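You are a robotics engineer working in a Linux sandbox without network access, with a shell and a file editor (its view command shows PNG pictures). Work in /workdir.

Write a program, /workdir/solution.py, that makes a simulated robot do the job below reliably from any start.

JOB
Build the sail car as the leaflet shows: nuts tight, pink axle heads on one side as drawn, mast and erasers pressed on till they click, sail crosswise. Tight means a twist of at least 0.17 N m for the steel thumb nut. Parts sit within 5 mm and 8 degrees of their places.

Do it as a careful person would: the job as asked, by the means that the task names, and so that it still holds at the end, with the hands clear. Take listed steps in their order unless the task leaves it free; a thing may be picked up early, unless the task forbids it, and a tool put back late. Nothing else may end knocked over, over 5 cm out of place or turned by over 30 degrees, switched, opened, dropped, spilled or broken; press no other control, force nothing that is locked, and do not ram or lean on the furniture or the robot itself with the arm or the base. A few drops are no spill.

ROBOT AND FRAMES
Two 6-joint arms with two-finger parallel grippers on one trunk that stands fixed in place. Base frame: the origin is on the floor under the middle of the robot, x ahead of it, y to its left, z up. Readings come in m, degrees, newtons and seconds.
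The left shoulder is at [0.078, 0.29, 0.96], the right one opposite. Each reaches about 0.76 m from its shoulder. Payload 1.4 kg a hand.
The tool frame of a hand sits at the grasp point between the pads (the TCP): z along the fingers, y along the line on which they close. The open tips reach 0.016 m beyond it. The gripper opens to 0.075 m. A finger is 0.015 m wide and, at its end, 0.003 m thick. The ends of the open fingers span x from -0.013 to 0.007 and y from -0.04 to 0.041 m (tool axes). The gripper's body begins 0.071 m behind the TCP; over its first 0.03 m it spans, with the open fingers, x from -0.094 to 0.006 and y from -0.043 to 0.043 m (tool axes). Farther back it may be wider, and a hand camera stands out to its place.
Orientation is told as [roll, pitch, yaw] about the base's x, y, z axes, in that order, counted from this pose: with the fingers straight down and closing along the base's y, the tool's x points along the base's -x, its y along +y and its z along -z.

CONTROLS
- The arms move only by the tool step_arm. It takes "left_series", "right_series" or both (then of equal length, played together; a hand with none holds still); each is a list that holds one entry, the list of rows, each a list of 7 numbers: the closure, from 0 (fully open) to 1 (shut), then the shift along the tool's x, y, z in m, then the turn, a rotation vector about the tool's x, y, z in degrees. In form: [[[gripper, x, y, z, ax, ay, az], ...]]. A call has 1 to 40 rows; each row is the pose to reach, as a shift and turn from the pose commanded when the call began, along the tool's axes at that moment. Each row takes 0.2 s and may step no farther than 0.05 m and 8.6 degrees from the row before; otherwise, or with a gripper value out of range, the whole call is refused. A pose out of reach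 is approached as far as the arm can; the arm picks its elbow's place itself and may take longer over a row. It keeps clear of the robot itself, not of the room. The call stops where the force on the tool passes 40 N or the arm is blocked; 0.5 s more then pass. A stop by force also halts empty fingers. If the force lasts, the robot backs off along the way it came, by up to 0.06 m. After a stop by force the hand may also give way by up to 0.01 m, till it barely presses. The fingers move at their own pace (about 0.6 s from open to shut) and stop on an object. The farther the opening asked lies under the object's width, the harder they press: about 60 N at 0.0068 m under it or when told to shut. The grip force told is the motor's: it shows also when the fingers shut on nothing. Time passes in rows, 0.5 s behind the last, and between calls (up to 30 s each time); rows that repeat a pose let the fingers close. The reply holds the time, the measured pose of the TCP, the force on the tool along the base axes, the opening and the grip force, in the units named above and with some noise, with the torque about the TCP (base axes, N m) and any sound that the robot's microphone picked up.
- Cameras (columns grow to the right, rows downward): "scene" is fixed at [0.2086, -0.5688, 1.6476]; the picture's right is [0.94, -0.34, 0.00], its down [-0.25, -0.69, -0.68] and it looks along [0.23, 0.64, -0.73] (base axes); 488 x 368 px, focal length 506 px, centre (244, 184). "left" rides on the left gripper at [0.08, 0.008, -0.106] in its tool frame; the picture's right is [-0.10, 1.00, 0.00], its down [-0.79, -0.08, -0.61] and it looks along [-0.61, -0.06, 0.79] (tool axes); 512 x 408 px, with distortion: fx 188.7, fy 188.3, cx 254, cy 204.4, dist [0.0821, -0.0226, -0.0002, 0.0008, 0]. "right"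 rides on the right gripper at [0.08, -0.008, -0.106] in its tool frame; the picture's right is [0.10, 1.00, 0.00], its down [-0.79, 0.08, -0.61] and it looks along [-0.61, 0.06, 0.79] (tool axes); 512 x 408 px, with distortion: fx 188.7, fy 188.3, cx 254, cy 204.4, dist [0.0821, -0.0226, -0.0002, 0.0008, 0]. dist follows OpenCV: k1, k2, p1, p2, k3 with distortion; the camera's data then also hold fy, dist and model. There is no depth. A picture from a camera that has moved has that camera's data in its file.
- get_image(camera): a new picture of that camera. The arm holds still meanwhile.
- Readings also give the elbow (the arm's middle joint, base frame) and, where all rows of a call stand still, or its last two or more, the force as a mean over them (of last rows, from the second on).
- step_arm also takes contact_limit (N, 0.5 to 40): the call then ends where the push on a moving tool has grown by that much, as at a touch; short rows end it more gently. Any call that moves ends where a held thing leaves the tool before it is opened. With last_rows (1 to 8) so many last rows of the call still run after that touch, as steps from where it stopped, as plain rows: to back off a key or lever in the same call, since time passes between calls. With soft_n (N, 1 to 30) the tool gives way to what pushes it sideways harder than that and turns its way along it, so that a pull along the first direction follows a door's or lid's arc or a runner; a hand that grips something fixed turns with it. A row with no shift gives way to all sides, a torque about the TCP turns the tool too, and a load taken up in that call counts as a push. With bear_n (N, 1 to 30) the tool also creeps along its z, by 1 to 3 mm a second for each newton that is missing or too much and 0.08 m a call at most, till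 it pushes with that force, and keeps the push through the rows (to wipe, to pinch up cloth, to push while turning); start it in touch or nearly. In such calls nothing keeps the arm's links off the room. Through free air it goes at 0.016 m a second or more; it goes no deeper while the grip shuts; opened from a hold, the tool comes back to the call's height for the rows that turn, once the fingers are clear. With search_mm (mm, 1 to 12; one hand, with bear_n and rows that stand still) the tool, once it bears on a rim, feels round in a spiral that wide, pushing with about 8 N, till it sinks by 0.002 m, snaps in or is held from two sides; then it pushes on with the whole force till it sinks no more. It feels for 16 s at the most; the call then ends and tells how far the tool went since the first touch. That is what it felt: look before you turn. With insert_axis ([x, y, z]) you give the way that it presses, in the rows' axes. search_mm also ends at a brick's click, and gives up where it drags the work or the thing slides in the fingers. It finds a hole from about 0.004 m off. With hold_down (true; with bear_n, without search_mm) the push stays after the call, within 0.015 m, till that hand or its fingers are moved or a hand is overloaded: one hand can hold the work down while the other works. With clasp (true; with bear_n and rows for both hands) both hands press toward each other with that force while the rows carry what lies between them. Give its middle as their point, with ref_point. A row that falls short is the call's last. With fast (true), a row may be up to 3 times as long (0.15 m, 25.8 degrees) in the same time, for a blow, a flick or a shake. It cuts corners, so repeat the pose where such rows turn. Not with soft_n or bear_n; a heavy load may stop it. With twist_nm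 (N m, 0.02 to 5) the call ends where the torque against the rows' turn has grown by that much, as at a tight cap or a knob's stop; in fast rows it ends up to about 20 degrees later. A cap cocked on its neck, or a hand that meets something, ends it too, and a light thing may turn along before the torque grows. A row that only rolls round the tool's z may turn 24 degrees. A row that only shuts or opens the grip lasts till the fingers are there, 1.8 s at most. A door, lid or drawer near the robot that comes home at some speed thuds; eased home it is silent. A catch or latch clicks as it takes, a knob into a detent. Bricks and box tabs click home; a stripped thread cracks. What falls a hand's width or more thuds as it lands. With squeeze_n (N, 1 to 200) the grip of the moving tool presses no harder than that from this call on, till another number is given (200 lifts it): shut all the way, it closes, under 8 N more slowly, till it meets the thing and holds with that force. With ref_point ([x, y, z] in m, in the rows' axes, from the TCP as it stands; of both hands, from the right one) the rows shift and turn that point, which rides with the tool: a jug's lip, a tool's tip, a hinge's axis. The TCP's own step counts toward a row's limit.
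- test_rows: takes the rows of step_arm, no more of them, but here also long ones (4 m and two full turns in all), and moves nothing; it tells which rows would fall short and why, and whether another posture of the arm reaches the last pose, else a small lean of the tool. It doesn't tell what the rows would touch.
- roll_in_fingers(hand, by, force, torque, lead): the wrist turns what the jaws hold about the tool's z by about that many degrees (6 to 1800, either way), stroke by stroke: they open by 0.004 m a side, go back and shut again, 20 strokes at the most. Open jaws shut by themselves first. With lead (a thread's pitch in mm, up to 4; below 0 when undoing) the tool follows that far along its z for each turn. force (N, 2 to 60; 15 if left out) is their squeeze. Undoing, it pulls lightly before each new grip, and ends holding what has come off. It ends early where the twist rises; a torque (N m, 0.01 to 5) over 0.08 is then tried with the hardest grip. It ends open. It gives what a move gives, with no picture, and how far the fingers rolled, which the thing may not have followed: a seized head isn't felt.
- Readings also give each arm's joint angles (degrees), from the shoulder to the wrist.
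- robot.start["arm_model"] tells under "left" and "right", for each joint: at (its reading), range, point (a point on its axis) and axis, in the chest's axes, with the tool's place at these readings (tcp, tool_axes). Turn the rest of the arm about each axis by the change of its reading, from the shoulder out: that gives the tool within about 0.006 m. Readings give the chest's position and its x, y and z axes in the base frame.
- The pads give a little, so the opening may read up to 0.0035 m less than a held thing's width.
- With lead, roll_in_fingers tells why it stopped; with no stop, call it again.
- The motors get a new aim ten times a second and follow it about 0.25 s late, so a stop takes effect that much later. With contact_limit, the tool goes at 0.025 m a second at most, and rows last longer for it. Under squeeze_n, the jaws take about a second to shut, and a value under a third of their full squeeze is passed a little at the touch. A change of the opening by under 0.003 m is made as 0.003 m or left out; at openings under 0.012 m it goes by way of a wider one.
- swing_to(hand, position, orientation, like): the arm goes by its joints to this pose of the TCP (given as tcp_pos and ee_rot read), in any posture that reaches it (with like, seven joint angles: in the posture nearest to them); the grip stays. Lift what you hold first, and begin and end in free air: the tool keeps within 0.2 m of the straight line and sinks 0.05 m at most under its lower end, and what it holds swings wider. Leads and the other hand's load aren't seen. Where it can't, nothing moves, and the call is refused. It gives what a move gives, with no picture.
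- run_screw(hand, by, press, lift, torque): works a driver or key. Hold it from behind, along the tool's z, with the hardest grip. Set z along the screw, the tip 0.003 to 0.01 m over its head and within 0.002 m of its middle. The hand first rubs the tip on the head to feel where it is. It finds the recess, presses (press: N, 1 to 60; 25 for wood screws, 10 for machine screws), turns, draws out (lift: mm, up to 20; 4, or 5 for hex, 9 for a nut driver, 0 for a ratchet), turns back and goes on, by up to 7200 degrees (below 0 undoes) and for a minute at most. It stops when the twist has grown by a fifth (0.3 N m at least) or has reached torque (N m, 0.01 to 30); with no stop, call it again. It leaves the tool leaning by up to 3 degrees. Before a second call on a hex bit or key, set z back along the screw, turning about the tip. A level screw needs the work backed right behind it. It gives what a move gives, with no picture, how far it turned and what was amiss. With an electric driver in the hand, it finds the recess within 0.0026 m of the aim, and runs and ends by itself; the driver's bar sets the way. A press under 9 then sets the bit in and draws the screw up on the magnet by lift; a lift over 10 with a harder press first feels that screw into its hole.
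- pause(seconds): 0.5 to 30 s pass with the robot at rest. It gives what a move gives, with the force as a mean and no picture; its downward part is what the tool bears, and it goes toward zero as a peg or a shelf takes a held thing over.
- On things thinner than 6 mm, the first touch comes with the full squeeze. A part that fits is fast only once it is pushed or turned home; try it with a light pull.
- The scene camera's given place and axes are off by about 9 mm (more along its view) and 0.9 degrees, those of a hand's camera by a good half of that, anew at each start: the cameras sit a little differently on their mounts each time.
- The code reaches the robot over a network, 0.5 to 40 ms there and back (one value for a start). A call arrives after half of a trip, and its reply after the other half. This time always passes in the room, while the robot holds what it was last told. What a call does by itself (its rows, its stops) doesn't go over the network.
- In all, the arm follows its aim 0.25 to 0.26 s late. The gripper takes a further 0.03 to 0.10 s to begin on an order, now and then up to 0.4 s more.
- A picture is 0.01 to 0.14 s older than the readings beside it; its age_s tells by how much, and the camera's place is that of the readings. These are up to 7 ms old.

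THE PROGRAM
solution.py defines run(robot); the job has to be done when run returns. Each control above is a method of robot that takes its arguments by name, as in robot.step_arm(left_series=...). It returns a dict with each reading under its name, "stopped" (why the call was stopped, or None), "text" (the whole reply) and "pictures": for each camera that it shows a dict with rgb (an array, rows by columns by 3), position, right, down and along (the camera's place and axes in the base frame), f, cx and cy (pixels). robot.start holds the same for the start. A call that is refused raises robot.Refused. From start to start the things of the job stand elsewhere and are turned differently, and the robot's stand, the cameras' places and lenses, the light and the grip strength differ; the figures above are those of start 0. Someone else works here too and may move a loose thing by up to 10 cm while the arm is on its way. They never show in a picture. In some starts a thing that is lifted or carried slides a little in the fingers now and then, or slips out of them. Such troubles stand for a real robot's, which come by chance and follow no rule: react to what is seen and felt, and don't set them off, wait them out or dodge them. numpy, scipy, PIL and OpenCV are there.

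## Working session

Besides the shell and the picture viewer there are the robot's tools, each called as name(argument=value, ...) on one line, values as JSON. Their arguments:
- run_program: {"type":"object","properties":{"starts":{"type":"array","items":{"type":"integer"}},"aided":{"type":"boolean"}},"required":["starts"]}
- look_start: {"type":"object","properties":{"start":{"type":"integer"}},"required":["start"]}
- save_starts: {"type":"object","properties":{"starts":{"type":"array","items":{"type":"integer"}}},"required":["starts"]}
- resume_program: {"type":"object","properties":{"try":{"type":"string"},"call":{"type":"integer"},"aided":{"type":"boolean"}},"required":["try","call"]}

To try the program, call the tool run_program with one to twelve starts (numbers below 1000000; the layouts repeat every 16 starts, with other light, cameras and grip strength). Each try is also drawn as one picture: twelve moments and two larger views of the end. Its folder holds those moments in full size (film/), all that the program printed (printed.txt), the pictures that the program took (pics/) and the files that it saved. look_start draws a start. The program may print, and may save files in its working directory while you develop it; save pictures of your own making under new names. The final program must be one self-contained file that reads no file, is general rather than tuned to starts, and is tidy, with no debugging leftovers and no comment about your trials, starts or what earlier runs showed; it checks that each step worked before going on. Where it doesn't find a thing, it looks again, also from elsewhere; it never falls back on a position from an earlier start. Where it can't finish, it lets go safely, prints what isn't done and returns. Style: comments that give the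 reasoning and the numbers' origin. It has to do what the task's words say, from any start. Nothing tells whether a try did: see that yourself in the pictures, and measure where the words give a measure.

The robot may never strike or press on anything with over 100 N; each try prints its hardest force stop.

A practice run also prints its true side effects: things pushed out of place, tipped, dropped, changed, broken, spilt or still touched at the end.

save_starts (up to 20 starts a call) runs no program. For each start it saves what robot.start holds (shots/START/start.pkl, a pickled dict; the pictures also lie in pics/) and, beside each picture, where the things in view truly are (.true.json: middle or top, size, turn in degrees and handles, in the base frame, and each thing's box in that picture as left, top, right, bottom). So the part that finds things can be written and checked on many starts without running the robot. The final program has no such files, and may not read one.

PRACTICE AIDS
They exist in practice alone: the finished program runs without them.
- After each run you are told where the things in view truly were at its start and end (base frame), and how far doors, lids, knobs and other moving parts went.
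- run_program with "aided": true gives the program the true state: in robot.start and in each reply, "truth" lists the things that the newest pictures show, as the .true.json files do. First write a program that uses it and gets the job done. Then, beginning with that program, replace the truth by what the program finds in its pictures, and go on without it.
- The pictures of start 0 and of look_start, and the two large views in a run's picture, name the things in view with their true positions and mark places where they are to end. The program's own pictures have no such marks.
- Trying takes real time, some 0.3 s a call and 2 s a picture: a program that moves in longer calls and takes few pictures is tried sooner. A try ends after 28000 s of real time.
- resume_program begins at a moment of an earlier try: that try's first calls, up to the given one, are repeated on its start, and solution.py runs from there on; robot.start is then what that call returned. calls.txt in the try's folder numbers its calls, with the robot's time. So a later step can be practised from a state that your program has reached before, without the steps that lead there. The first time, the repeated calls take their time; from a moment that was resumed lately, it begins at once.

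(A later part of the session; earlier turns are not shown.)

run_program(starts=[126,127,128,129,130,131,132,133,134,135,136,137])

```text
start 126: the program ran to its end; ended at 1039 s after 563 calls; force stops 0; side effects: none; picture: runs/033_start126/film.png
truly, at the start (base frame, m): yellow axle pencil middle [0.328, 0.385, 0.768], turned -13.0 degrees; blue car wheel middle [0.448, 0.335, 0.776], turned 0.0 degrees; blue car wheel middle [0.423, -0.045, 0.776], turned 0.0 degrees; yellow axle pencil middle [0.568, 0.385, 0.768], turned -13.0 degrees; blue car wheel middle [0.448, 0.415, 0.776], turned 0.0 degrees; blue car wheel middle [0.423, -0.125, 0.776], turned 0.0 degrees; green car deck middle [0.333, -0.11, 0.763], turned 0.0 degrees; striped card sail middle [0.568, -0.13, 0.788], turned -90.0 degrees; white hub eraser middle [0.498, -0.045, 0.759], turned 90.0 degrees; white hub eraser middle [0.498, -0.125, 0.759], turned 90.0 degrees; steel thumb nut middle [0.289, 0.176, 0.751], turned -90.0 degrees; steel thumb nut middle [0.325, 0.085, 0.758], turned 7.0 degrees; purple mast pencil middle [0.568, -0.025, 0.832], turned -90.0 degrees; orange mast eraser middle [0.333, 0.141, 0.759], turned 121.0 degrees; car chassis middle [0.465, 0.145, 0.784], turned -90.0 degrees; sail car kit board middle [0.448, 0.145, 0.759], turned -90.0 degrees
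truly, at the end (base frame, m): yellow axle pencil middle [0.39, 0.138, 0.777], turned 0.0 degrees; blue car wheel middle [0.507, 0.191, 0.776], turned 0.0 degrees; blue car wheel middle [0.506, 0.098, 0.776], turned 0.0 degrees; yellow axle pencil middle [0.506, 0.138, 0.777], turned 0.0 degrees; blue car wheel middle [0.39, 0.192, 0.776], turned 7.0 degrees; blue car wheel middle [0.39, 0.097, 0.776], turned 0.0 degrees; green car deck middle [0.448, 0.145, 0.787], turned 89.0 degrees; striped card sail middle [0.552, 0.145, 0.866], turned -91.0 degrees; white hub eraser middle [0.506, 0.065, 0.777], turned 0.0 degrees; white hub eraser middle [0.39, 0.066, 0.777], turned 180.0 degrees; steel thumb nut middle [0.476, 0.145, 0.798], turned 109.0 degrees; steel thumb nut middle [0.42, 0.146, 0.798], turned -20.0 degrees; purple mast pencil middle [0.551, 0.144, 0.849], turned -81.0 degrees; orange mast eraser middle [0.551, 0.144, 0.923], turned 99.0 degrees; car chassis middle [0.466, 0.145, 0.784], turned -90.0 degrees; sail car kit board middle [0.448, 0.145, 0.759], turned -90.0 degrees
The sail car is built.

start 127: the program ran to its end; ended at 904 s after 488 calls; force stops 0; side effects: none; picture: runs/033_start127/film.png
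truly, at the start (base frame, m): yellow axle pencil middle [0.328, 0.335, 0.768], turned -12.0 degrees; blue car wheel middle [0.448, 0.285, 0.776], turned 0.0 degrees; blue car wheel middle [0.423, -0.095, 0.776], turned 0.0 degrees; yellow axle pencil middle [0.568, 0.335, 0.768], turned -12.0 degrees; blue car wheel middle [0.448, 0.365, 0.776], turned 0.0 degrees; blue car wheel middle [0.423, -0.175, 0.776], turned 0.0 degrees; green car deck middle [0.333, -0.16, 0.763], turned 0.0 degrees; striped card sail middle [0.568, -0.18, 0.788], turned -90.0 degrees; white hub eraser middle [0.498, -0.095, 0.759], turned 90.0 degrees; white hub eraser middle [0.498, -0.175, 0.759], turned 90.0 degrees; steel thumb nut middle [0.316, 0.146, 0.758], turned -75.0 degrees; steel thumb nut middle [0.317, 0.081, 0.758], turned -175.0 degrees; purple mast pencil middle [0.568, -0.075, 0.832], turned -90.0 degrees; orange mast eraser middle [0.563, 0.154, 0.759], turned 73.0 degrees; car chassis middle [0.465, 0.095, 0.784], turned -90.0 degrees; sail car kit board middle [0.448, 0.095, 0.759], turned -90.0 degrees
truly, at the end (base frame, m): blue car wheel middle [0.507, 0.141, 0.776], turned -1.0 degrees; blue car wheel middle [0.506, 0.047, 0.776], turned -1.0 degrees; blue car wheel middle [0.39, 0.142, 0.776], turned 21.0 degrees; blue car wheel middle [0.39, 0.047, 0.776], turned 0.0 degrees; green car deck middle [0.449, 0.095, 0.787], turned 89.0 degrees; striped card sail middle [0.552, 0.093, 0.866], turned -91.0 degrees; white hub eraser middle [0.506, 0.016, 0.777], turned -1.0 degrees; white hub eraser middle [0.39, 0.017, 0.777], turned 180.0 degrees; steel thumb nut middle [0.476, 0.095, 0.798], turned -165.0 degrees; steel thumb nut middle [0.42, 0.095,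 0.798], turned 171.0 degrees; purple mast pencil middle [0.551, 0.094, 0.849], turned -40.0 degrees; orange mast eraser middle [0.551, 0.094, 0.923], turned -175.0 degrees; car chassis middle [0.466, 0.095, 0.784], turned -91.0 degrees; sail car kit board middle [0.448, 0.095, 0.759], turned -90.0 degrees
The sail car is built.

start 128: the program ran to its end; ended at 1041 s after 564 calls; force stops 0; side effects: none; picture: runs/033_start128/film.png
truly, at the start (base frame, m): yellow axle pencil middle [0.378, 0.335, 0.768], turned -13.0 degrees; blue car wheel middle [0.498, 0.285, 0.776], turned 0.0 degrees; blue car wheel middle [0.473, -0.095, 0.776], turned 0.0 degrees; yellow axle pencil middle [0.618, 0.335, 0.768], turned -13.0 degrees; blue car wheel middle [0.498, 0.365, 0.776], turned 0.0 degrees; blue car wheel middle [0.473, -0.175, 0.776], turned 0.0 degrees; green car deck middle [0.383, -0.16, 0.763], turned 0.0 degrees; striped card sail middle [0.618, -0.18, 0.788], turned -90.0 degrees; white hub eraser middle [0.548, -0.095, 0.759], turned 90.0 degrees; white hub eraser middle [0.548, -0.175, 0.759], turned 90.0 degrees; steel thumb nut middle [0.357, 0.118, 0.758], turned -87.0 degrees; steel thumb nut middle [0.339, 0.057, 0.752], turned 176.0 degrees; purple mast pencil middle [0.618, -0.075, 0.832], turned -90.0 degrees; orange mast eraser middle [0.483, 0.02, 0.759], turned 169.0 degrees; car chassis middle [0.515, 0.095, 0.784], turned -90.0 degrees; sail car kit board middle [0.498, 0.095, 0.759], turned -90.0 degrees
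truly, at the end (base frame, m): yellow axle pencil middle [0.439, 0.089, 0.777], turned 1.0 degrees; blue car wheel middle [0.556, 0.142, 0.776], turned 0.0 degrees; blue car wheel middle [0.555, 0.047, 0.776], turned 0.0 degrees; yellow axle pencil middle [0.555, 0.09, 0.777], turned 0.0 degrees; blue car wheel middle [0.439, 0.142, 0.776], turned -179.0 degrees; blue car wheel middle [0.44, 0.047, 0.776], turned 0.0 degrees; green car deck middle [0.497, 0.096, 0.787], turned 90.0 degrees; striped card sail middle [0.601, 0.095, 0.866], turned -91.0 degrees; white hub eraser middle [0.555, 0.018, 0.777], turned 0.0 degrees; white hub eraser middle [0.44, 0.016, 0.777], turned -179.0 degrees; steel thumb nut middle [0.469, 0.096, 0.798], turned -161.0 degrees; steel thumb nut middle [0.525, 0.096, 0.798], turned -139.0 degrees; purple mast pencil middle [0.6, 0.096, 0.849], turned -121.0 degrees; orange mast eraser middle [0.6, 0.096, 0.923], turned 119.0 degrees; car chassis middle [0.515, 0.096, 0.784], turned -90.0 degrees; sail car kit board middle [0.498, 0.095, 0.759], turned -90.0 degrees
At the rear hub eraser: the hub eraser is not between the pads.
The sail car is built.

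start 129: the program ran to its end; ended at 1140 s after 610 calls; force stops 0; side effects: none; picture: runs/033_start129/film.png
truly, at the start (base frame, m): yellow axle pencil middle [0.378, 0.285, 0.768], turned -13.0 degrees; blue car wheel middle [0.498, 0.235, 0.776], turned 0.0 degrees; blue car wheel middle [0.473, -0.145, 0.776], turned 0.0 degrees; yellow axle pencil middle [0.618, 0.285, 0.768], turned -13.0 degrees; blue car wheel middle [0.498, 0.315, 0.776], turned 0.0 degrees; blue car wheel middle [0.473, -0.225, 0.776], turned 0.0 degrees; green car deck middle [0.383, -0.21, 0.763], turned 0.0 degrees; striped card sail middle [0.618, -0.23, 0.788], turned -90.0 degrees; white hub eraser middle [0.548, -0.145, 0.759], turned 90.0 degrees; white hub eraser middle [0.548, -0.225, 0.759], turned 90.0 degrees; steel thumb nut middle [0.373, 0.15, 0.758], turned 90.0 degrees; steel thumb nut middle [0.375, 0.105, 0.758], turned -63.0 degrees; purple mast pencil middle [0.618, -0.125, 0.832], turned -90.0 degrees; orange mast eraser middle [0.538, 0.119, 0.759], turned -24.0 degrees; car chassis middle [0.515, 0.045, 0.784], turned -90.0 degrees; sail car kit board middle [0.498, 0.045, 0.759], turned -90.0 degrees
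truly, at the end (base frame, m): blue car wheel middle [0.556, 0.092, 0.776], turned -1.0 degrees; blue car wheel middle [0.555, -0.003, 0.776], turned -1.0 degrees; blue car wheel middle [0.44, 0.092, 0.776], turned -1.0 degrees; blue car wheel middle [0.439, -0.003, 0.776], turned -1.0 degrees; green car deck middle [0.497, 0.045, 0.787], turned -89.0 degrees; striped card sail middle [0.601, 0.045, 0.866], turned -91.0 degrees; white hub eraser middle [0.555, -0.034, 0.777], turned -1.0 degrees; white hub eraser middle [0.439, -0.033, 0.777], turned 0.0 degrees; steel thumb nut middle [0.526, 0.045, 0.798], turned 71.0 degrees; steel thumb nut middle [0.47, 0.045, 0.798], turned -92.0 degrees; purple mast pencil middle [0.601, 0.045, 0.849], turned -140.0 degrees; orange mast eraser middle [0.601, 0.045, 0.923], turned 110.0 degrees; car chassis middle [0.515, 0.045, 0.784], turned -90.0 degrees; sail car kit board middle [0.498, 0.045, 0.759], turned -90.0 degrees
The sail car is built.

start 130: the program ran to its end; ended at 1014 s after 550 calls; force stops 0; side effects: none; picture: runs/033_start130/film.png
truly, at the start (base frame, m): yellow axle pencil middle [0.378, 0.335, 0.768], turned -13.0 degrees; blue car wheel middle [0.498, 0.285, 0.776], turned 0.0 degrees; blue car wheel middle [0.473, -0.095, 0.776], turned 0.0 degrees; yellow axle pencil middle [0.618, 0.335, 0.768], turned -13.0 degrees; blue car wheel middle [0.498, 0.365, 0.776], turned 0.0 degrees; blue car wheel middle [0.473, -0.175, 0.776], turned 0.0 degrees; green car deck middle [0.383, -0.16, 0.763], turned 0.0 degrees; striped card sail middle [0.618, -0.18, 0.788], turned -90.0 degrees; white hub eraser middle [0.548, -0.095, 0.759], turned 90.0 degrees; white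 hub eraser middle [0.548, -0.175, 0.759], turned 90.0 degrees; steel thumb nut middle [0.36, 0.063, 0.758], turned 178.0 degrees; steel thumb nut middle [0.338, 0.017, 0.75], turned -29.0 degrees; purple mast pencil middle [0.618, -0.075, 0.832], turned -90.0 degrees; orange mast eraser middle [0.551, 0.016, 0.759], turned 65.0 degrees; car chassis middle [0.515, 0.095, 0.784], turned -90.0 degrees; sail car kit board middle [0.498, 0.095, 0.759], turned -90.0 degrees
truly, at the end (base frame, m): blue car wheel middle [0.557, 0.142, 0.776], turned 0.0 degrees; blue car wheel middle [0.556, 0.049, 0.776], turned -4.0 degrees; blue car wheel middle [0.44, 0.142, 0.776], turned -180.0 degrees; blue car wheel middle [0.441, 0.047, 0.777], turned 1.0 degrees; green car deck middle [0.498, 0.095, 0.787], turned 90.0 degrees; striped card sail middle [0.602, 0.095, 0.866], turned -90.0 degrees; white hub eraser middle [0.556, 0.015, 0.777], turned 0.0 degrees; white hub eraser middle [0.441, 0.016, 0.777], turned 1.0 degrees; steel thumb nut middle [0.47, 0.096, 0.798], turned 91.0 degrees; steel thumb nut middle [0.526, 0.096, 0.798], turned 37.0 degrees; purple mast pencil middle [0.601, 0.096, 0.849], turned -131.0 degrees; orange mast eraser middle [0.601, 0.096, 0.923], turned 120.0 degrees; car chassis middle [0.516, 0.096, 0.784], turned -90.0 degrees; sail car kit board middle [0.498, 0.095, 0.759], turned -90.0 degrees
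The sail car is built.

start 131: the program ran to its end; ended at 1321 s after 700 calls; force stops 0; side effects: none; picture: runs/033_start131/film.png
truly, at the start (base frame, m): yellow axle pencil middle [0.378, 0.335, 0.768], turned -12.0 degrees; blue car wheel middle [0.498, 0.285, 0.776], turned 0.0 degrees; blue car wheel middle [0.473, -0.095, 0.776], turned 0.0 degrees; yellow axle pencil middle [0.618, 0.335, 0.768], turned -12.0 degrees; blue car wheel middle [0.498, 0.365, 0.776], turned 0.0 degrees; blue car wheel middle [0.473, -0.175, 0.776], turned 0.0 degrees; green car deck middle [0.383, -0.16, 0.763], turned 0.0 degrees; striped card sail middle [0.618, -0.18, 0.788], turned -90.0 degrees; white hub eraser middle [0.548, -0.095, 0.759], turned 90.0 degrees; white hub eraser middle [0.548, -0.175, 0.759], turned 90.0 degrees; steel thumb nut middle [0.369, 0.095, 0.758], turned -169.0 degrees; steel thumb nut middle [0.377, 0.154, 0.758], turned 43.0 degrees; purple mast pencil middle [0.618, -0.075, 0.832], turned -90.0 degrees; orange mast eraser middle [0.548, -0.017, 0.759], turned -29.0 degrees
truly, at the end (base frame, m): yellow axle pencil middle [0.44, 0.089, 0.777], turned 0.0 degrees; blue car wheel middle [0.557, 0.142, 0.776], turned -1.0 degrees; blue car wheel middle [0.555, 0.047, 0.776], turned -14.0 degrees; yellow axle pencil middle [0.556, 0.089, 0.777], turned 179.0 degrees; blue car wheel middle [0.44, 0.142, 0.776], turned 4.0 degrees; blue car wheel middle [0.44, 0.048, 0.776], turned 0.0 degrees; green car deck middle [0.497, 0.096, 0.787], turned 90.0 degrees; striped card sail middle [0.602, 0.094, 0.866], turned -92.0 degrees; white hub eraser middle [0.555, 0.017, 0.777], turned 178.0 degrees; white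 hub eraser middle [0.44, 0.016, 0.777], turned 0.0 degrees; steel thumb nut middle [0.47, 0.096, 0.798], turned -132.0 degrees; steel thumb nut middle [0.526, 0.095, 0.798], turned 36.0 degrees; purple mast pencil middle [0.601, 0.094, 0.849], turned -131.0 degrees; orange mast eraser middle [0.601, 0.094, 0.923], turned 109.0 degrees; car chassis middle [0.516, 0.095, 0.784], turned -91.0 degrees; sail car kit board middle [0.498, 0.095, 0.759], turned -90.0 degrees
At the front nut: stopped in row 5 (left hand): the held thing left the tool; the commanded pose is now the measured one.
At the front nut: the nut is no longer where it was.
At the front nut: the nut has not stayed in its place.
At the front nut: the nut does not find its way in.
At the front axle: something holds the right hand up.
The sail car is built.

start 132: the program ran to its end; ended at 979 s after 545 calls; force stops 0; side effects: none; picture: runs/033_start132/film.png
truly, at the start (base frame, m): yellow axle pencil middle [0.378, 0.235, 0.768], turned -12.0 degrees; blue car wheel middle [0.498, 0.185, 0.776], turned 0.0 degrees; blue car wheel middle [0.473, -0.195, 0.776], turned 0.0 degrees; yellow axle pencil middle [0.618, 0.235, 0.768], turned -12.0 degrees; blue car wheel middle [0.498, 0.265, 0.776], turned 0.0 degrees; blue car wheel middle [0.473, -0.275, 0.776], turned 0.0 degrees; green car deck middle [0.383, -0.26, 0.763], turned 0.0 degrees; striped card sail middle [0.618, -0.28, 0.788], turned -90.0 degrees; white hub eraser middle [0.548, -0.195, 0.759], turned 90.0 degrees; white hub eraser middle [0.548, -0.275, 0.759], turned 90.0 degrees; steel thumb nut middle [0.378, 0.034, 0.758], turned 76.0 degrees; steel thumb nut middle [0.373, -0.12, 0.758],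 turned 90.0 degrees; purple mast pencil middle [0.618, -0.175, 0.832], turned -90.0 degrees; orange mast eraser middle [0.419, -0.083, 0.759], turned 159.0 degrees
truly, at the end (base frame, m): blue car wheel middle [0.556, 0.041, 0.776], turned 0.0 degrees; blue car wheel middle [0.558, -0.053, 0.777], turned 0.0 degrees; blue car wheel middle [0.44, 0.041, 0.776], turned 0.0 degrees; blue car wheel middle [0.441, -0.053, 0.776], turned 0.0 degrees; green car deck middle [0.498, -0.005, 0.787], turned -90.0 degrees; striped card sail middle [0.602, -0.005, 0.866], turned 90.0 degrees; white hub eraser middle [0.558, -0.085, 0.777], turned 1.0 degrees; white hub eraser middle [0.441, -0.084, 0.777], turned -180.0 degrees; steel thumb nut middle [0.47, -0.005, 0.798], turned 44.0 degrees; steel thumb nut middle [0.526, -0.005, 0.798], turned 93.0 degrees; purple mast pencil middle [0.601, -0.005, 0.849], turned -51.0 degrees; orange mast eraser middle [0.601, -0.005, 0.923], turned -101.0 degrees; car chassis middle [0.516, -0.005, 0.784], turned -90.0 degrees; sail car kit board middle [0.498, -0.005, 0.759], turned -90.0 degrees
The sail car is built.

start 133: the program ran to its end; ended at 1042 s after 544 calls; force stops 0; side effects: none; picture: runs/033_start133/film.png
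truly, at the start (base frame, m): yellow axle pencil middle [0.328, 0.285, 0.768], turned -13.0 degrees; blue car wheel middle [0.448, 0.235, 0.776], turned 0.0 degrees; blue car wheel middle [0.423, -0.145, 0.776], turned 0.0 degrees; yellow axle pencil middle [0.568, 0.285, 0.768], turned -13.0 degrees; blue car wheel middle [0.448, 0.315, 0.776], turned 0.0 degrees; blue car wheel middle [0.423, -0.225, 0.776], turned 0.0 degrees; green car deck middle [0.333, -0.21, 0.763], turned 0.0 degrees; striped card sail middle [0.568, -0.23, 0.788], turned -90.0 degrees; white hub eraser middle [0.498, -0.145, 0.759], turned 90.0 degrees; white hub eraser middle [0.498, -0.225, 0.759], turned 90.0 degrees; steel thumb nut middle [0.289, 0.142, 0.751], turned -139.0 degrees; steel thumb nut middle [0.303, -0.071, 0.758], turned -99.0 degrees; purple mast pencil middle [0.568, -0.125, 0.832], turned -90.0 degrees; orange mast eraser middle [0.361, -0.028, 0.759], turned 3.0 degrees
truly, at the end (base frame, m): yellow axle pencil middle [0.391, 0.038, 0.777], turned 0.0 degrees; blue car wheel middle [0.507, 0.091, 0.776], turned 0.0 degrees; blue car wheel middle [0.506, -0.003, 0.776], turned 0.0 degrees; yellow axle pencil middle [0.507, 0.038, 0.777], turned 0.0 degrees; blue car wheel middle [0.391, 0.092, 0.776], turned 0.0 degrees; blue car wheel middle [0.391, -0.003, 0.776], turned 0.0 degrees; green car deck middle [0.448, 0.046, 0.787], turned -90.0 degrees; striped card sail middle [0.552, 0.044, 0.866], turned -91.0 degrees; white hub eraser middle [0.506, -0.035, 0.777], turned 33.0 degrees; white hub eraser middle [0.391, -0.034, 0.777], turned 0.0 degrees; steel thumb nut middle [0.476, 0.045, 0.798], turned 48.0 degrees; steel thumb nut middle [0.42, 0.045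, 0.798], turned 17.0 degrees; purple mast pencil middle [0.551, 0.045, 0.849], turned -100.0 degrees; orange mast eraser middle [0.551, 0.045, 0.923], turned 169.0 degrees; car chassis middle [0.466, 0.045, 0.784], turned -90.0 degrees; sail car kit board middle [0.448, 0.045, 0.759], turned -90.0 degrees
At the sail: the sail has not stayed in its place.
The sail car is built.

start 134: the program ran to its end; ended at 947 s after 513 calls; force stops 0; side effects: none; picture: runs/033_start134/film.png
truly, at the start (base frame, m): yellow axle pencil middle [0.328, 0.335, 0.768], turned -13.0 degrees; blue car wheel middle [0.448, 0.285, 0.776], turned 0.0 degrees; blue car wheel middle [0.423, -0.095, 0.776], turned 0.0 degrees; yellow axle pencil middle [0.568, 0.335, 0.768], turned -13.0 degrees; blue car wheel middle [0.448, 0.365, 0.776], turned 0.0 degrees; blue car wheel middle [0.423, -0.175, 0.776], turned 0.0 degrees; green car deck middle [0.333, -0.16, 0.763], turned 0.0 degrees; striped card sail middle [0.568, -0.18, 0.788], turned -90.0 degrees; white hub eraser middle [0.498, -0.095, 0.759], turned 90.0 degrees; white hub eraser middle [0.498, -0.175, 0.759], turned 90.0 degrees; steel thumb nut middle [0.317, 0.128, 0.758], turned 128.0 degrees; steel thumb nut middle [0.289, 0.064, 0.749], turned 180.0 degrees; purple mast pencil middle [0.568, -0.075, 0.832], turned -90.0 degrees; orange mast eraser middle [0.523, 0.215, 0.759], turned 20.0 degrees; car chassis middle [0.465, 0.095, 0.784], turned -90.0 degrees; sail car kit board middle [0.448, 0.095, 0.759], turned -90.0 degrees
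truly, at the end (base frame, m): blue car wheel middle [0.507, 0.141, 0.776], turned 19.0 degrees; blue car wheel middle [0.505, 0.047, 0.776], turned 7.0 degrees; blue car wheel middle [0.391, 0.143, 0.776], turned -1.0 degrees; blue car wheel middle [0.39, 0.047, 0.776], turned -1.0 degrees; green car deck middle [0.449, 0.096, 0.787], turned 89.0 degrees; striped card sail middle [0.552, 0.093, 0.866], turned -91.0 degrees; white hub eraser middle [0.505, 0.016, 0.777], turned -1.0 degrees; white hub eraser middle [0.389, 0.017, 0.777], turned -1.0 degrees; steel thumb nut middle [0.42, 0.095, 0.798], turned 102.0 degrees; steel thumb nut middle [0.476, 0.095, 0.798], turned -1.0 degrees; purple mast pencil middle [0.551, 0.094, 0.849], turned -40.0 degrees; orange mast eraser middle [0.551, 0.094, 0.923], turned -161.0 degrees; car chassis middle [0.466, 0.095, 0.784], turned -91.0 degrees; sail car kit board middle [0.448, 0.095, 0.759], turned -90.0 degrees
The sail car is built.

start 135: the program ran to its end; ended at 984 s after 526 calls; force stops 0; side effects: none; picture: runs/033_start135/film.png
truly, at the start (base frame, m): yellow axle pencil middle [0.378, 0.285, 0.768], turned -12.0 degrees; blue car wheel middle [0.498, 0.235, 0.776], turned 0.0 degrees; blue car wheel middle [0.473, -0.145, 0.776], turned 0.0 degrees; yellow axle pencil middle [0.618, 0.285, 0.768], turned -12.0 degrees; blue car wheel middle [0.498, 0.315, 0.776], turned 0.0 degrees; blue car wheel middle [0.473, -0.225, 0.776], turned 0.0 degrees; green car deck middle [0.383, -0.21, 0.763], turned 0.0 degrees; striped card sail middle [0.618, -0.23, 0.788], turned -90.0 degrees; white hub eraser middle [0.548, -0.145, 0.759], turned 90.0 degrees; white hub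 eraser middle [0.548, -0.225, 0.759], turned 90.0 degrees; steel thumb nut middle [0.369, 0.068, 0.758], turned -1.0 degrees; steel thumb nut middle [0.374, 0.01, 0.758], turned -46.0 degrees; purple mast pencil middle [0.618, -0.125, 0.832], turned -90.0 degrees; orange mast eraser middle [0.45, -0.041, 0.759], turned 162.0 degrees; car chassis middle [0.515, 0.045, 0.784], turned -90.0 degrees; sail car kit board middle [0.498, 0.045, 0.759], turned -90.0 degrees
truly, at the end (base frame, m): blue car wheel middle [0.556, 0.093, 0.776], turned 0.0 degrees; blue car wheel middle [0.556, -0.003, 0.776], turned 0.0 degrees; blue car wheel middle [0.44, 0.091, 0.776], turned 0.0 degrees; blue car wheel middle [0.44, -0.003, 0.776], turned 0.0 degrees; green car deck middle [0.499, 0.046, 0.787], turned -89.0 degrees; striped card sail middle [0.602, 0.046, 0.866], turned -91.0 degrees; white hub eraser middle [0.556, -0.034, 0.777], turned 0.0 degrees; white hub eraser middle [0.44, -0.035, 0.777], turned 180.0 degrees; steel thumb nut middle [0.526, 0.046, 0.798], turned -26.0 degrees; steel thumb nut middle [0.47, 0.045, 0.798], turned 45.0 degrees; purple mast pencil middle [0.601, 0.047, 0.849], turned -141.0 degrees; orange mast eraser middle [0.601, 0.047, 0.923], turned 120.0 degrees; car chassis middle [0.516, 0.046, 0.784], turned -89.0 degrees; sail car kit board middle [0.498, 0.045, 0.759], turned -90.0 degrees
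The sail car is built.

start 136: the program ran to its end; ended at 935 s after 515 calls; force stops 0; side effects: none; picture: runs/033_start136/film.png
truly, at the start (base frame, m): yellow axle pencil middle [0.328, 0.235, 0.768], turned -12.0 degrees; blue car wheel middle [0.448, 0.185, 0.776], turned 0.0 degrees; blue car wheel middle [0.423, -0.195, 0.776], turned 0.0 degrees; yellow axle pencil middle [0.568, 0.235, 0.768], turned -12.0 degrees; blue car wheel middle [0.448, 0.265, 0.776], turned 0.0 degrees; blue car wheel middle [0.423, -0.275, 0.776], turned 0.0 degrees; green car deck middle [0.333, -0.26, 0.763], turned 0.0 degrees; striped card sail middle [0.568, -0.28, 0.788], turned -90.0 degrees; white hub eraser middle [0.498, -0.195, 0.759], turned 90.0 degrees; white hub eraser middle [0.498, -0.275, 0.759], turned 90.0 degrees; steel thumb nut middle [0.303, 0.077, 0.758], turned 131.0 degrees; steel thumb nut middle [0.323, -0.12, 0.758], turned 90.0 degrees; purple mast pencil middle [0.568, -0.175, 0.832], turned -90.0 degrees; orange mast eraser middle [0.546, 0.073, 0.759], turned 158.0 degrees
truly, at the end (base frame, m): yellow axle pencil middle [0.39, -0.01, 0.777], turned -1.0 degrees; blue car wheel middle [0.507, 0.041, 0.776], turned -1.0 degrees; blue car wheel middle [0.505, -0.053, 0.776], turned -1.0 degrees; yellow axle pencil middle [0.506, -0.013, 0.777], turned -1.0 degrees; blue car wheel middle [0.391, 0.042, 0.776], turned -1.0 degrees; blue car wheel middle [0.39, -0.053, 0.776], turned 179.0 degrees; green car deck middle [0.447, -0.006, 0.787], turned -91.0 degrees; striped card sail middle [0.552, -0.007, 0.866], turned -91.0 degrees; white hub eraser middle [0.505, -0.085, 0.777], turned -1.0 degrees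; white hub eraser middle [0.389, -0.083, 0.777], turned 1.0 degrees; steel thumb nut middle [0.42, -0.005, 0.798], turned 38.0 degrees; steel thumb nut middle [0.476, -0.006, 0.798], turned 24.0 degrees; purple mast pencil middle [0.551, -0.007, 0.849], turned -72.0 degrees; orange mast eraser middle [0.551, -0.007, 0.923], turned 165.0 degrees; car chassis middle [0.465, -0.005, 0.784], turned -91.0 degrees; sail car kit board middle [0.448, -0.005, 0.759], turned -90.0 degrees
The sail car is built.

start 137: the program ran to its end; ended at 978 s after 534 calls; force stops 0; side effects: none; picture: runs/033_start137/film.png
truly, at the start (base frame, m): yellow axle pencil middle [0.378, 0.285, 0.768], turned -12.0 degrees; blue car wheel middle [0.498, 0.235, 0.776], turned 0.0 degrees; blue car wheel middle [0.473, -0.145, 0.776], turned 0.0 degrees; yellow axle pencil middle [0.618, 0.285, 0.768], turned -12.0 degrees; blue car wheel middle [0.498, 0.315, 0.776], turned 0.0 degrees; blue car wheel middle [0.473, -0.225, 0.776], turned 0.0 degrees; green car deck middle [0.383, -0.21, 0.763], turned 0.0 degrees; striped card sail middle [0.618, -0.23, 0.788], turned -90.0 degrees; white hub eraser middle [0.548, -0.145, 0.759], turned 90.0 degrees; white hub eraser middle [0.548, -0.225, 0.759], turned 90.0 degrees; steel thumb nut middle [0.361, 0.129, 0.758], turned -85.0 degrees; steel thumb nut middle [0.373, 0.01, 0.758], turned 128.0 degrees; purple mast pencil middle [0.618, -0.125, 0.832], turned -90.0 degrees; orange mast eraser middle [0.643, -0.022, 0.759], turned 156.0 degrees; car chassis middle [0.515, 0.045, 0.784], turned -90.0 degrees; sail car kit board middle [0.498, 0.045, 0.759], turned -90.0 degrees
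truly, at the end (base frame, m): yellow axle pencil middle [0.439, 0.042, 0.777], turned 179.0 degrees; blue car wheel middle [0.557, 0.091, 0.776], turned -18.0 degrees; blue car wheel middle [0.555, -0.003, 0.776], turned -1.0 degrees; yellow axle pencil middle [0.556, 0.038, 0.777], turned 179.0 degrees; blue car wheel middle [0.439, 0.093, 0.777], turned -180.0 degrees; blue car wheel middle [0.439, -0.001, 0.776], turned 0.0 degrees; green car deck middle [0.499, 0.045, 0.787], turned -89.0 degrees; striped card sail middle [0.602, 0.045, 0.866], turned 89.0 degrees; white hub eraser middle [0.555, -0.035, 0.777], turned -1.0 degrees; white hub eraser middle [0.44, -0.031, 0.777], turned 180.0 degrees; steel thumb nut middle [0.526, 0.045, 0.798], turned -107.0 degrees; steel thumb nut middle [0.47, 0.045, 0.798], turned 29.0 degrees; purple mast pencil middle [0.601, 0.045, 0.849], turned -122.0 degrees; orange mast eraser middle [0.601, 0.045, 0.923], turned 108.0 degrees; car chassis middle [0.515, 0.045, 0.784], turned -90.0 degrees; sail car kit board middle [0.498, 0.045, 0.759], turned -90.0 degrees
The sail car is built.
```

```bash
cd /workdir && cmp solution.py bench/final033.py && echo same && wc -l solution.py && ls runs | tail -14 && grep -nE "open\(|np\.load|pickle|imwrite|imread|truth|aided" solution.py | head
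```

```text
same
2918 solution.py
032_start219
032_start220
033_start126
033_start127
033_start128
033_start129
033_start130
033_start131
033_start132
033_start133
033_start134
033_start135
033_start136
033_start137
```

```bash
cd /workdir && ls runs/033_start131 && for s in 126 127 128 129 130 131 132 133 134 135 136 137; do echo "== $s"; cat runs/033_start$s/printed.txt; done
```

```text
calls.txt
film
film.png
pics
printed.txt
solution.py
== 126
The sail car is built.
== 127
The sail car is built.
== 128
At the rear hub eraser: the hub eraser is not between the pads.
The sail car is built.
== 129
The sail car is built.
== 130
The sail car is built.
== 131
At the front nut: stopped in row 5 (left hand): the held thing left the tool; the commanded pose is now the measured one.
At the front nut: the nut is no longer where it was.
At the front nut: the nut has not stayed in its place.
At the front nut: the nut does not find its way in.
At the front axle: something holds the right hand up.
The sail car is built.
== 132
The sail car is built.
== 133
At the sail: the sail has not stayed in its place.
The sail car is built.
== 134
The sail car is built.
== 135
The sail car is built.
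== 136
The sail car is built.
== 137
The sail car is built.
```

View /workdir/runs/033_start131/film.png

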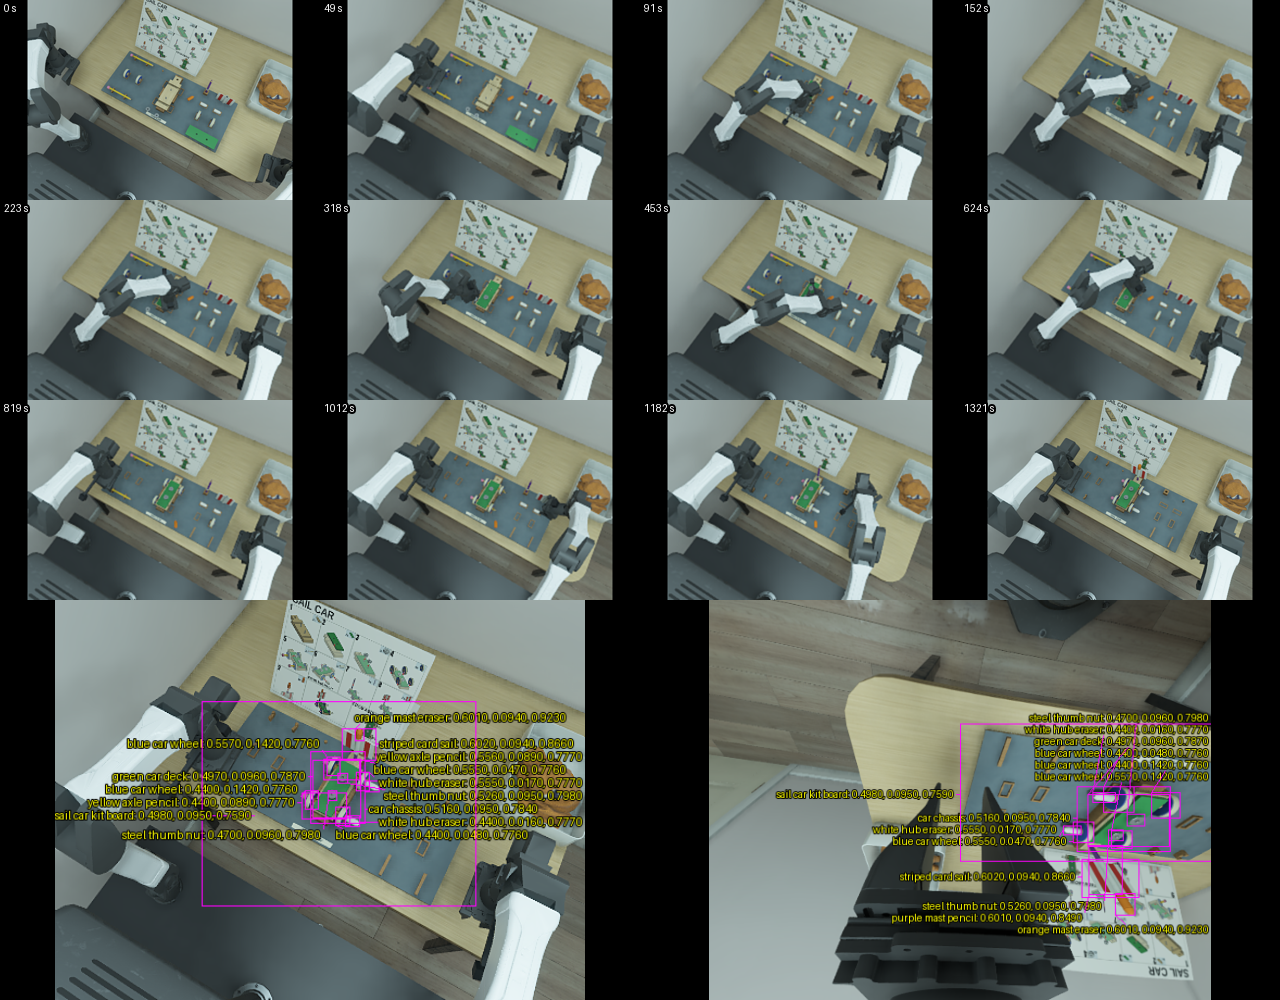

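View /workdir/runs/033_start133/film.png

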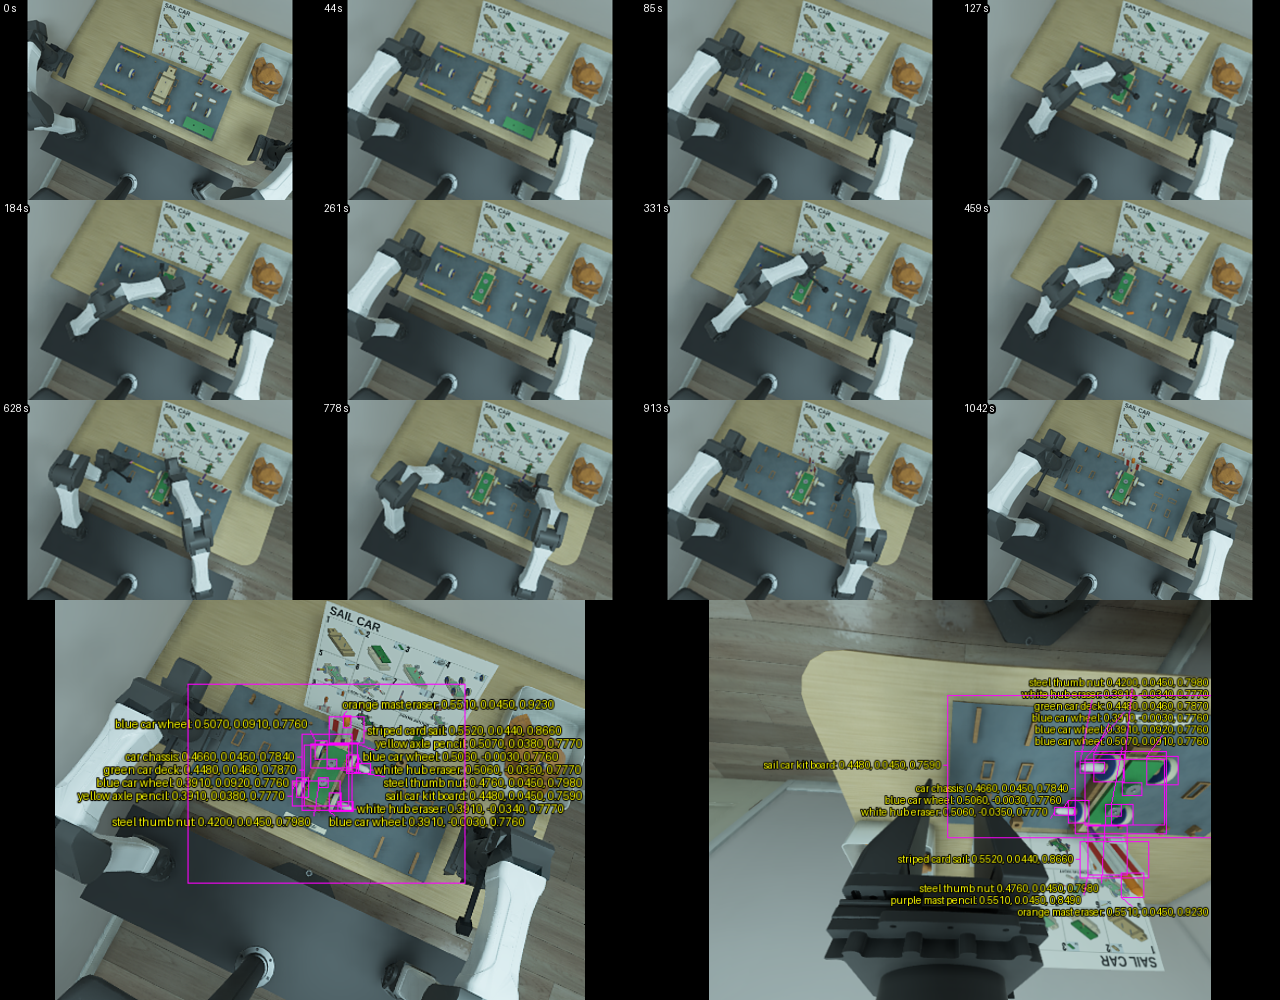

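```bash
cd /workdir && grep -niE "trial|earlier run|start [0-9]|debug|TODO|XXX|in practice|was seen|runs? showed|tried" solution.py | head -20; python3 -m pyflakes solution.py 2>&1 | head; sed -n 1,45p solution.py
```

```text
7:and checks the result: by a picture, by the click, or by the twist. A step that fails is tried again.
1105:# A picture that shows too little can also leave a fit without numbers; the step is then tried anew as well.
1467:        stops, tried = [start, goal], {}
1471:            while len(tried) < 40 * scatter:
1472:                for (i, j), clear in tried.items():
1480:                    if (i, j) not in tried:
1481:                        tried[i, j] = self.passable(arm, stops[i], stops[j], ends)
1482:                    if not tried[i, j]:
1582:        Tells for each arm and thing how much of it was seen; 0 if too little, and then it stays as it was.
2319:        its point `lead` comes first. It is tried lightly, and again a little aside, till it passes the rim.
2350:        """Feeds the load; where it catches, it is drawn back, though not off its mate, and tried a little aside."""
2640:        It doesn't click while it is 7 degrees aslant, which it can be between the pads; so both slants are tried.
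python3.13: No module named pyflakes
"""
Builds the sail car from its kit with two soft arms.

The program keeps a model of the kit board, the parts and both arms. Fitting the model's edges to the hand
cameras' pictures tells where the parts lie and where the hands truly are. For each of the leaflet's steps it
chooses an arm and a grasp that are clear both where the part lies and where it goes, puts the part in by feel,
and checks the result: by a picture, by the click, or by the twist. A step that fails is tried again.
"""
import collections
import contextlib
import copy
import itertools
import re
from functools import partial

import cv2
import numpy as np
from scipy.linalg import block_diag
from scipy.sparse.csgraph import dijkstra
from scipy.spatial import ConvexHull, cKDTree
from scipy.spatial.transform import Rotation
from scipy.special import logsumexp, softmax

X, Y, Z = np.eye(3)


# ---------------------------------------------------------------------------------------------
# Poses: 4 x 4 matrices. Lengths are in mm and angles in degrees, except at the robot's calls.
# ---------------------------------------------------------------------------------------------

def unit(v):
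    v = np.asarray(v, float)
    return v / np.maximum(np.linalg.norm(v, axis=-1, keepdims=True), 1e-12)


def turn(vector):
    """The rotation matrix of a rotation vector in degrees."""
    return cv2.Rodrigues(np.radians(np.asarray(vector, float)))[0]


def turn_of(R):
    """The rotation vector, in degrees, of a rotation matrix or a pose."""
    return Rotation.from_matrix(R[:3, :3]).as_rotvec(degrees=True)
```

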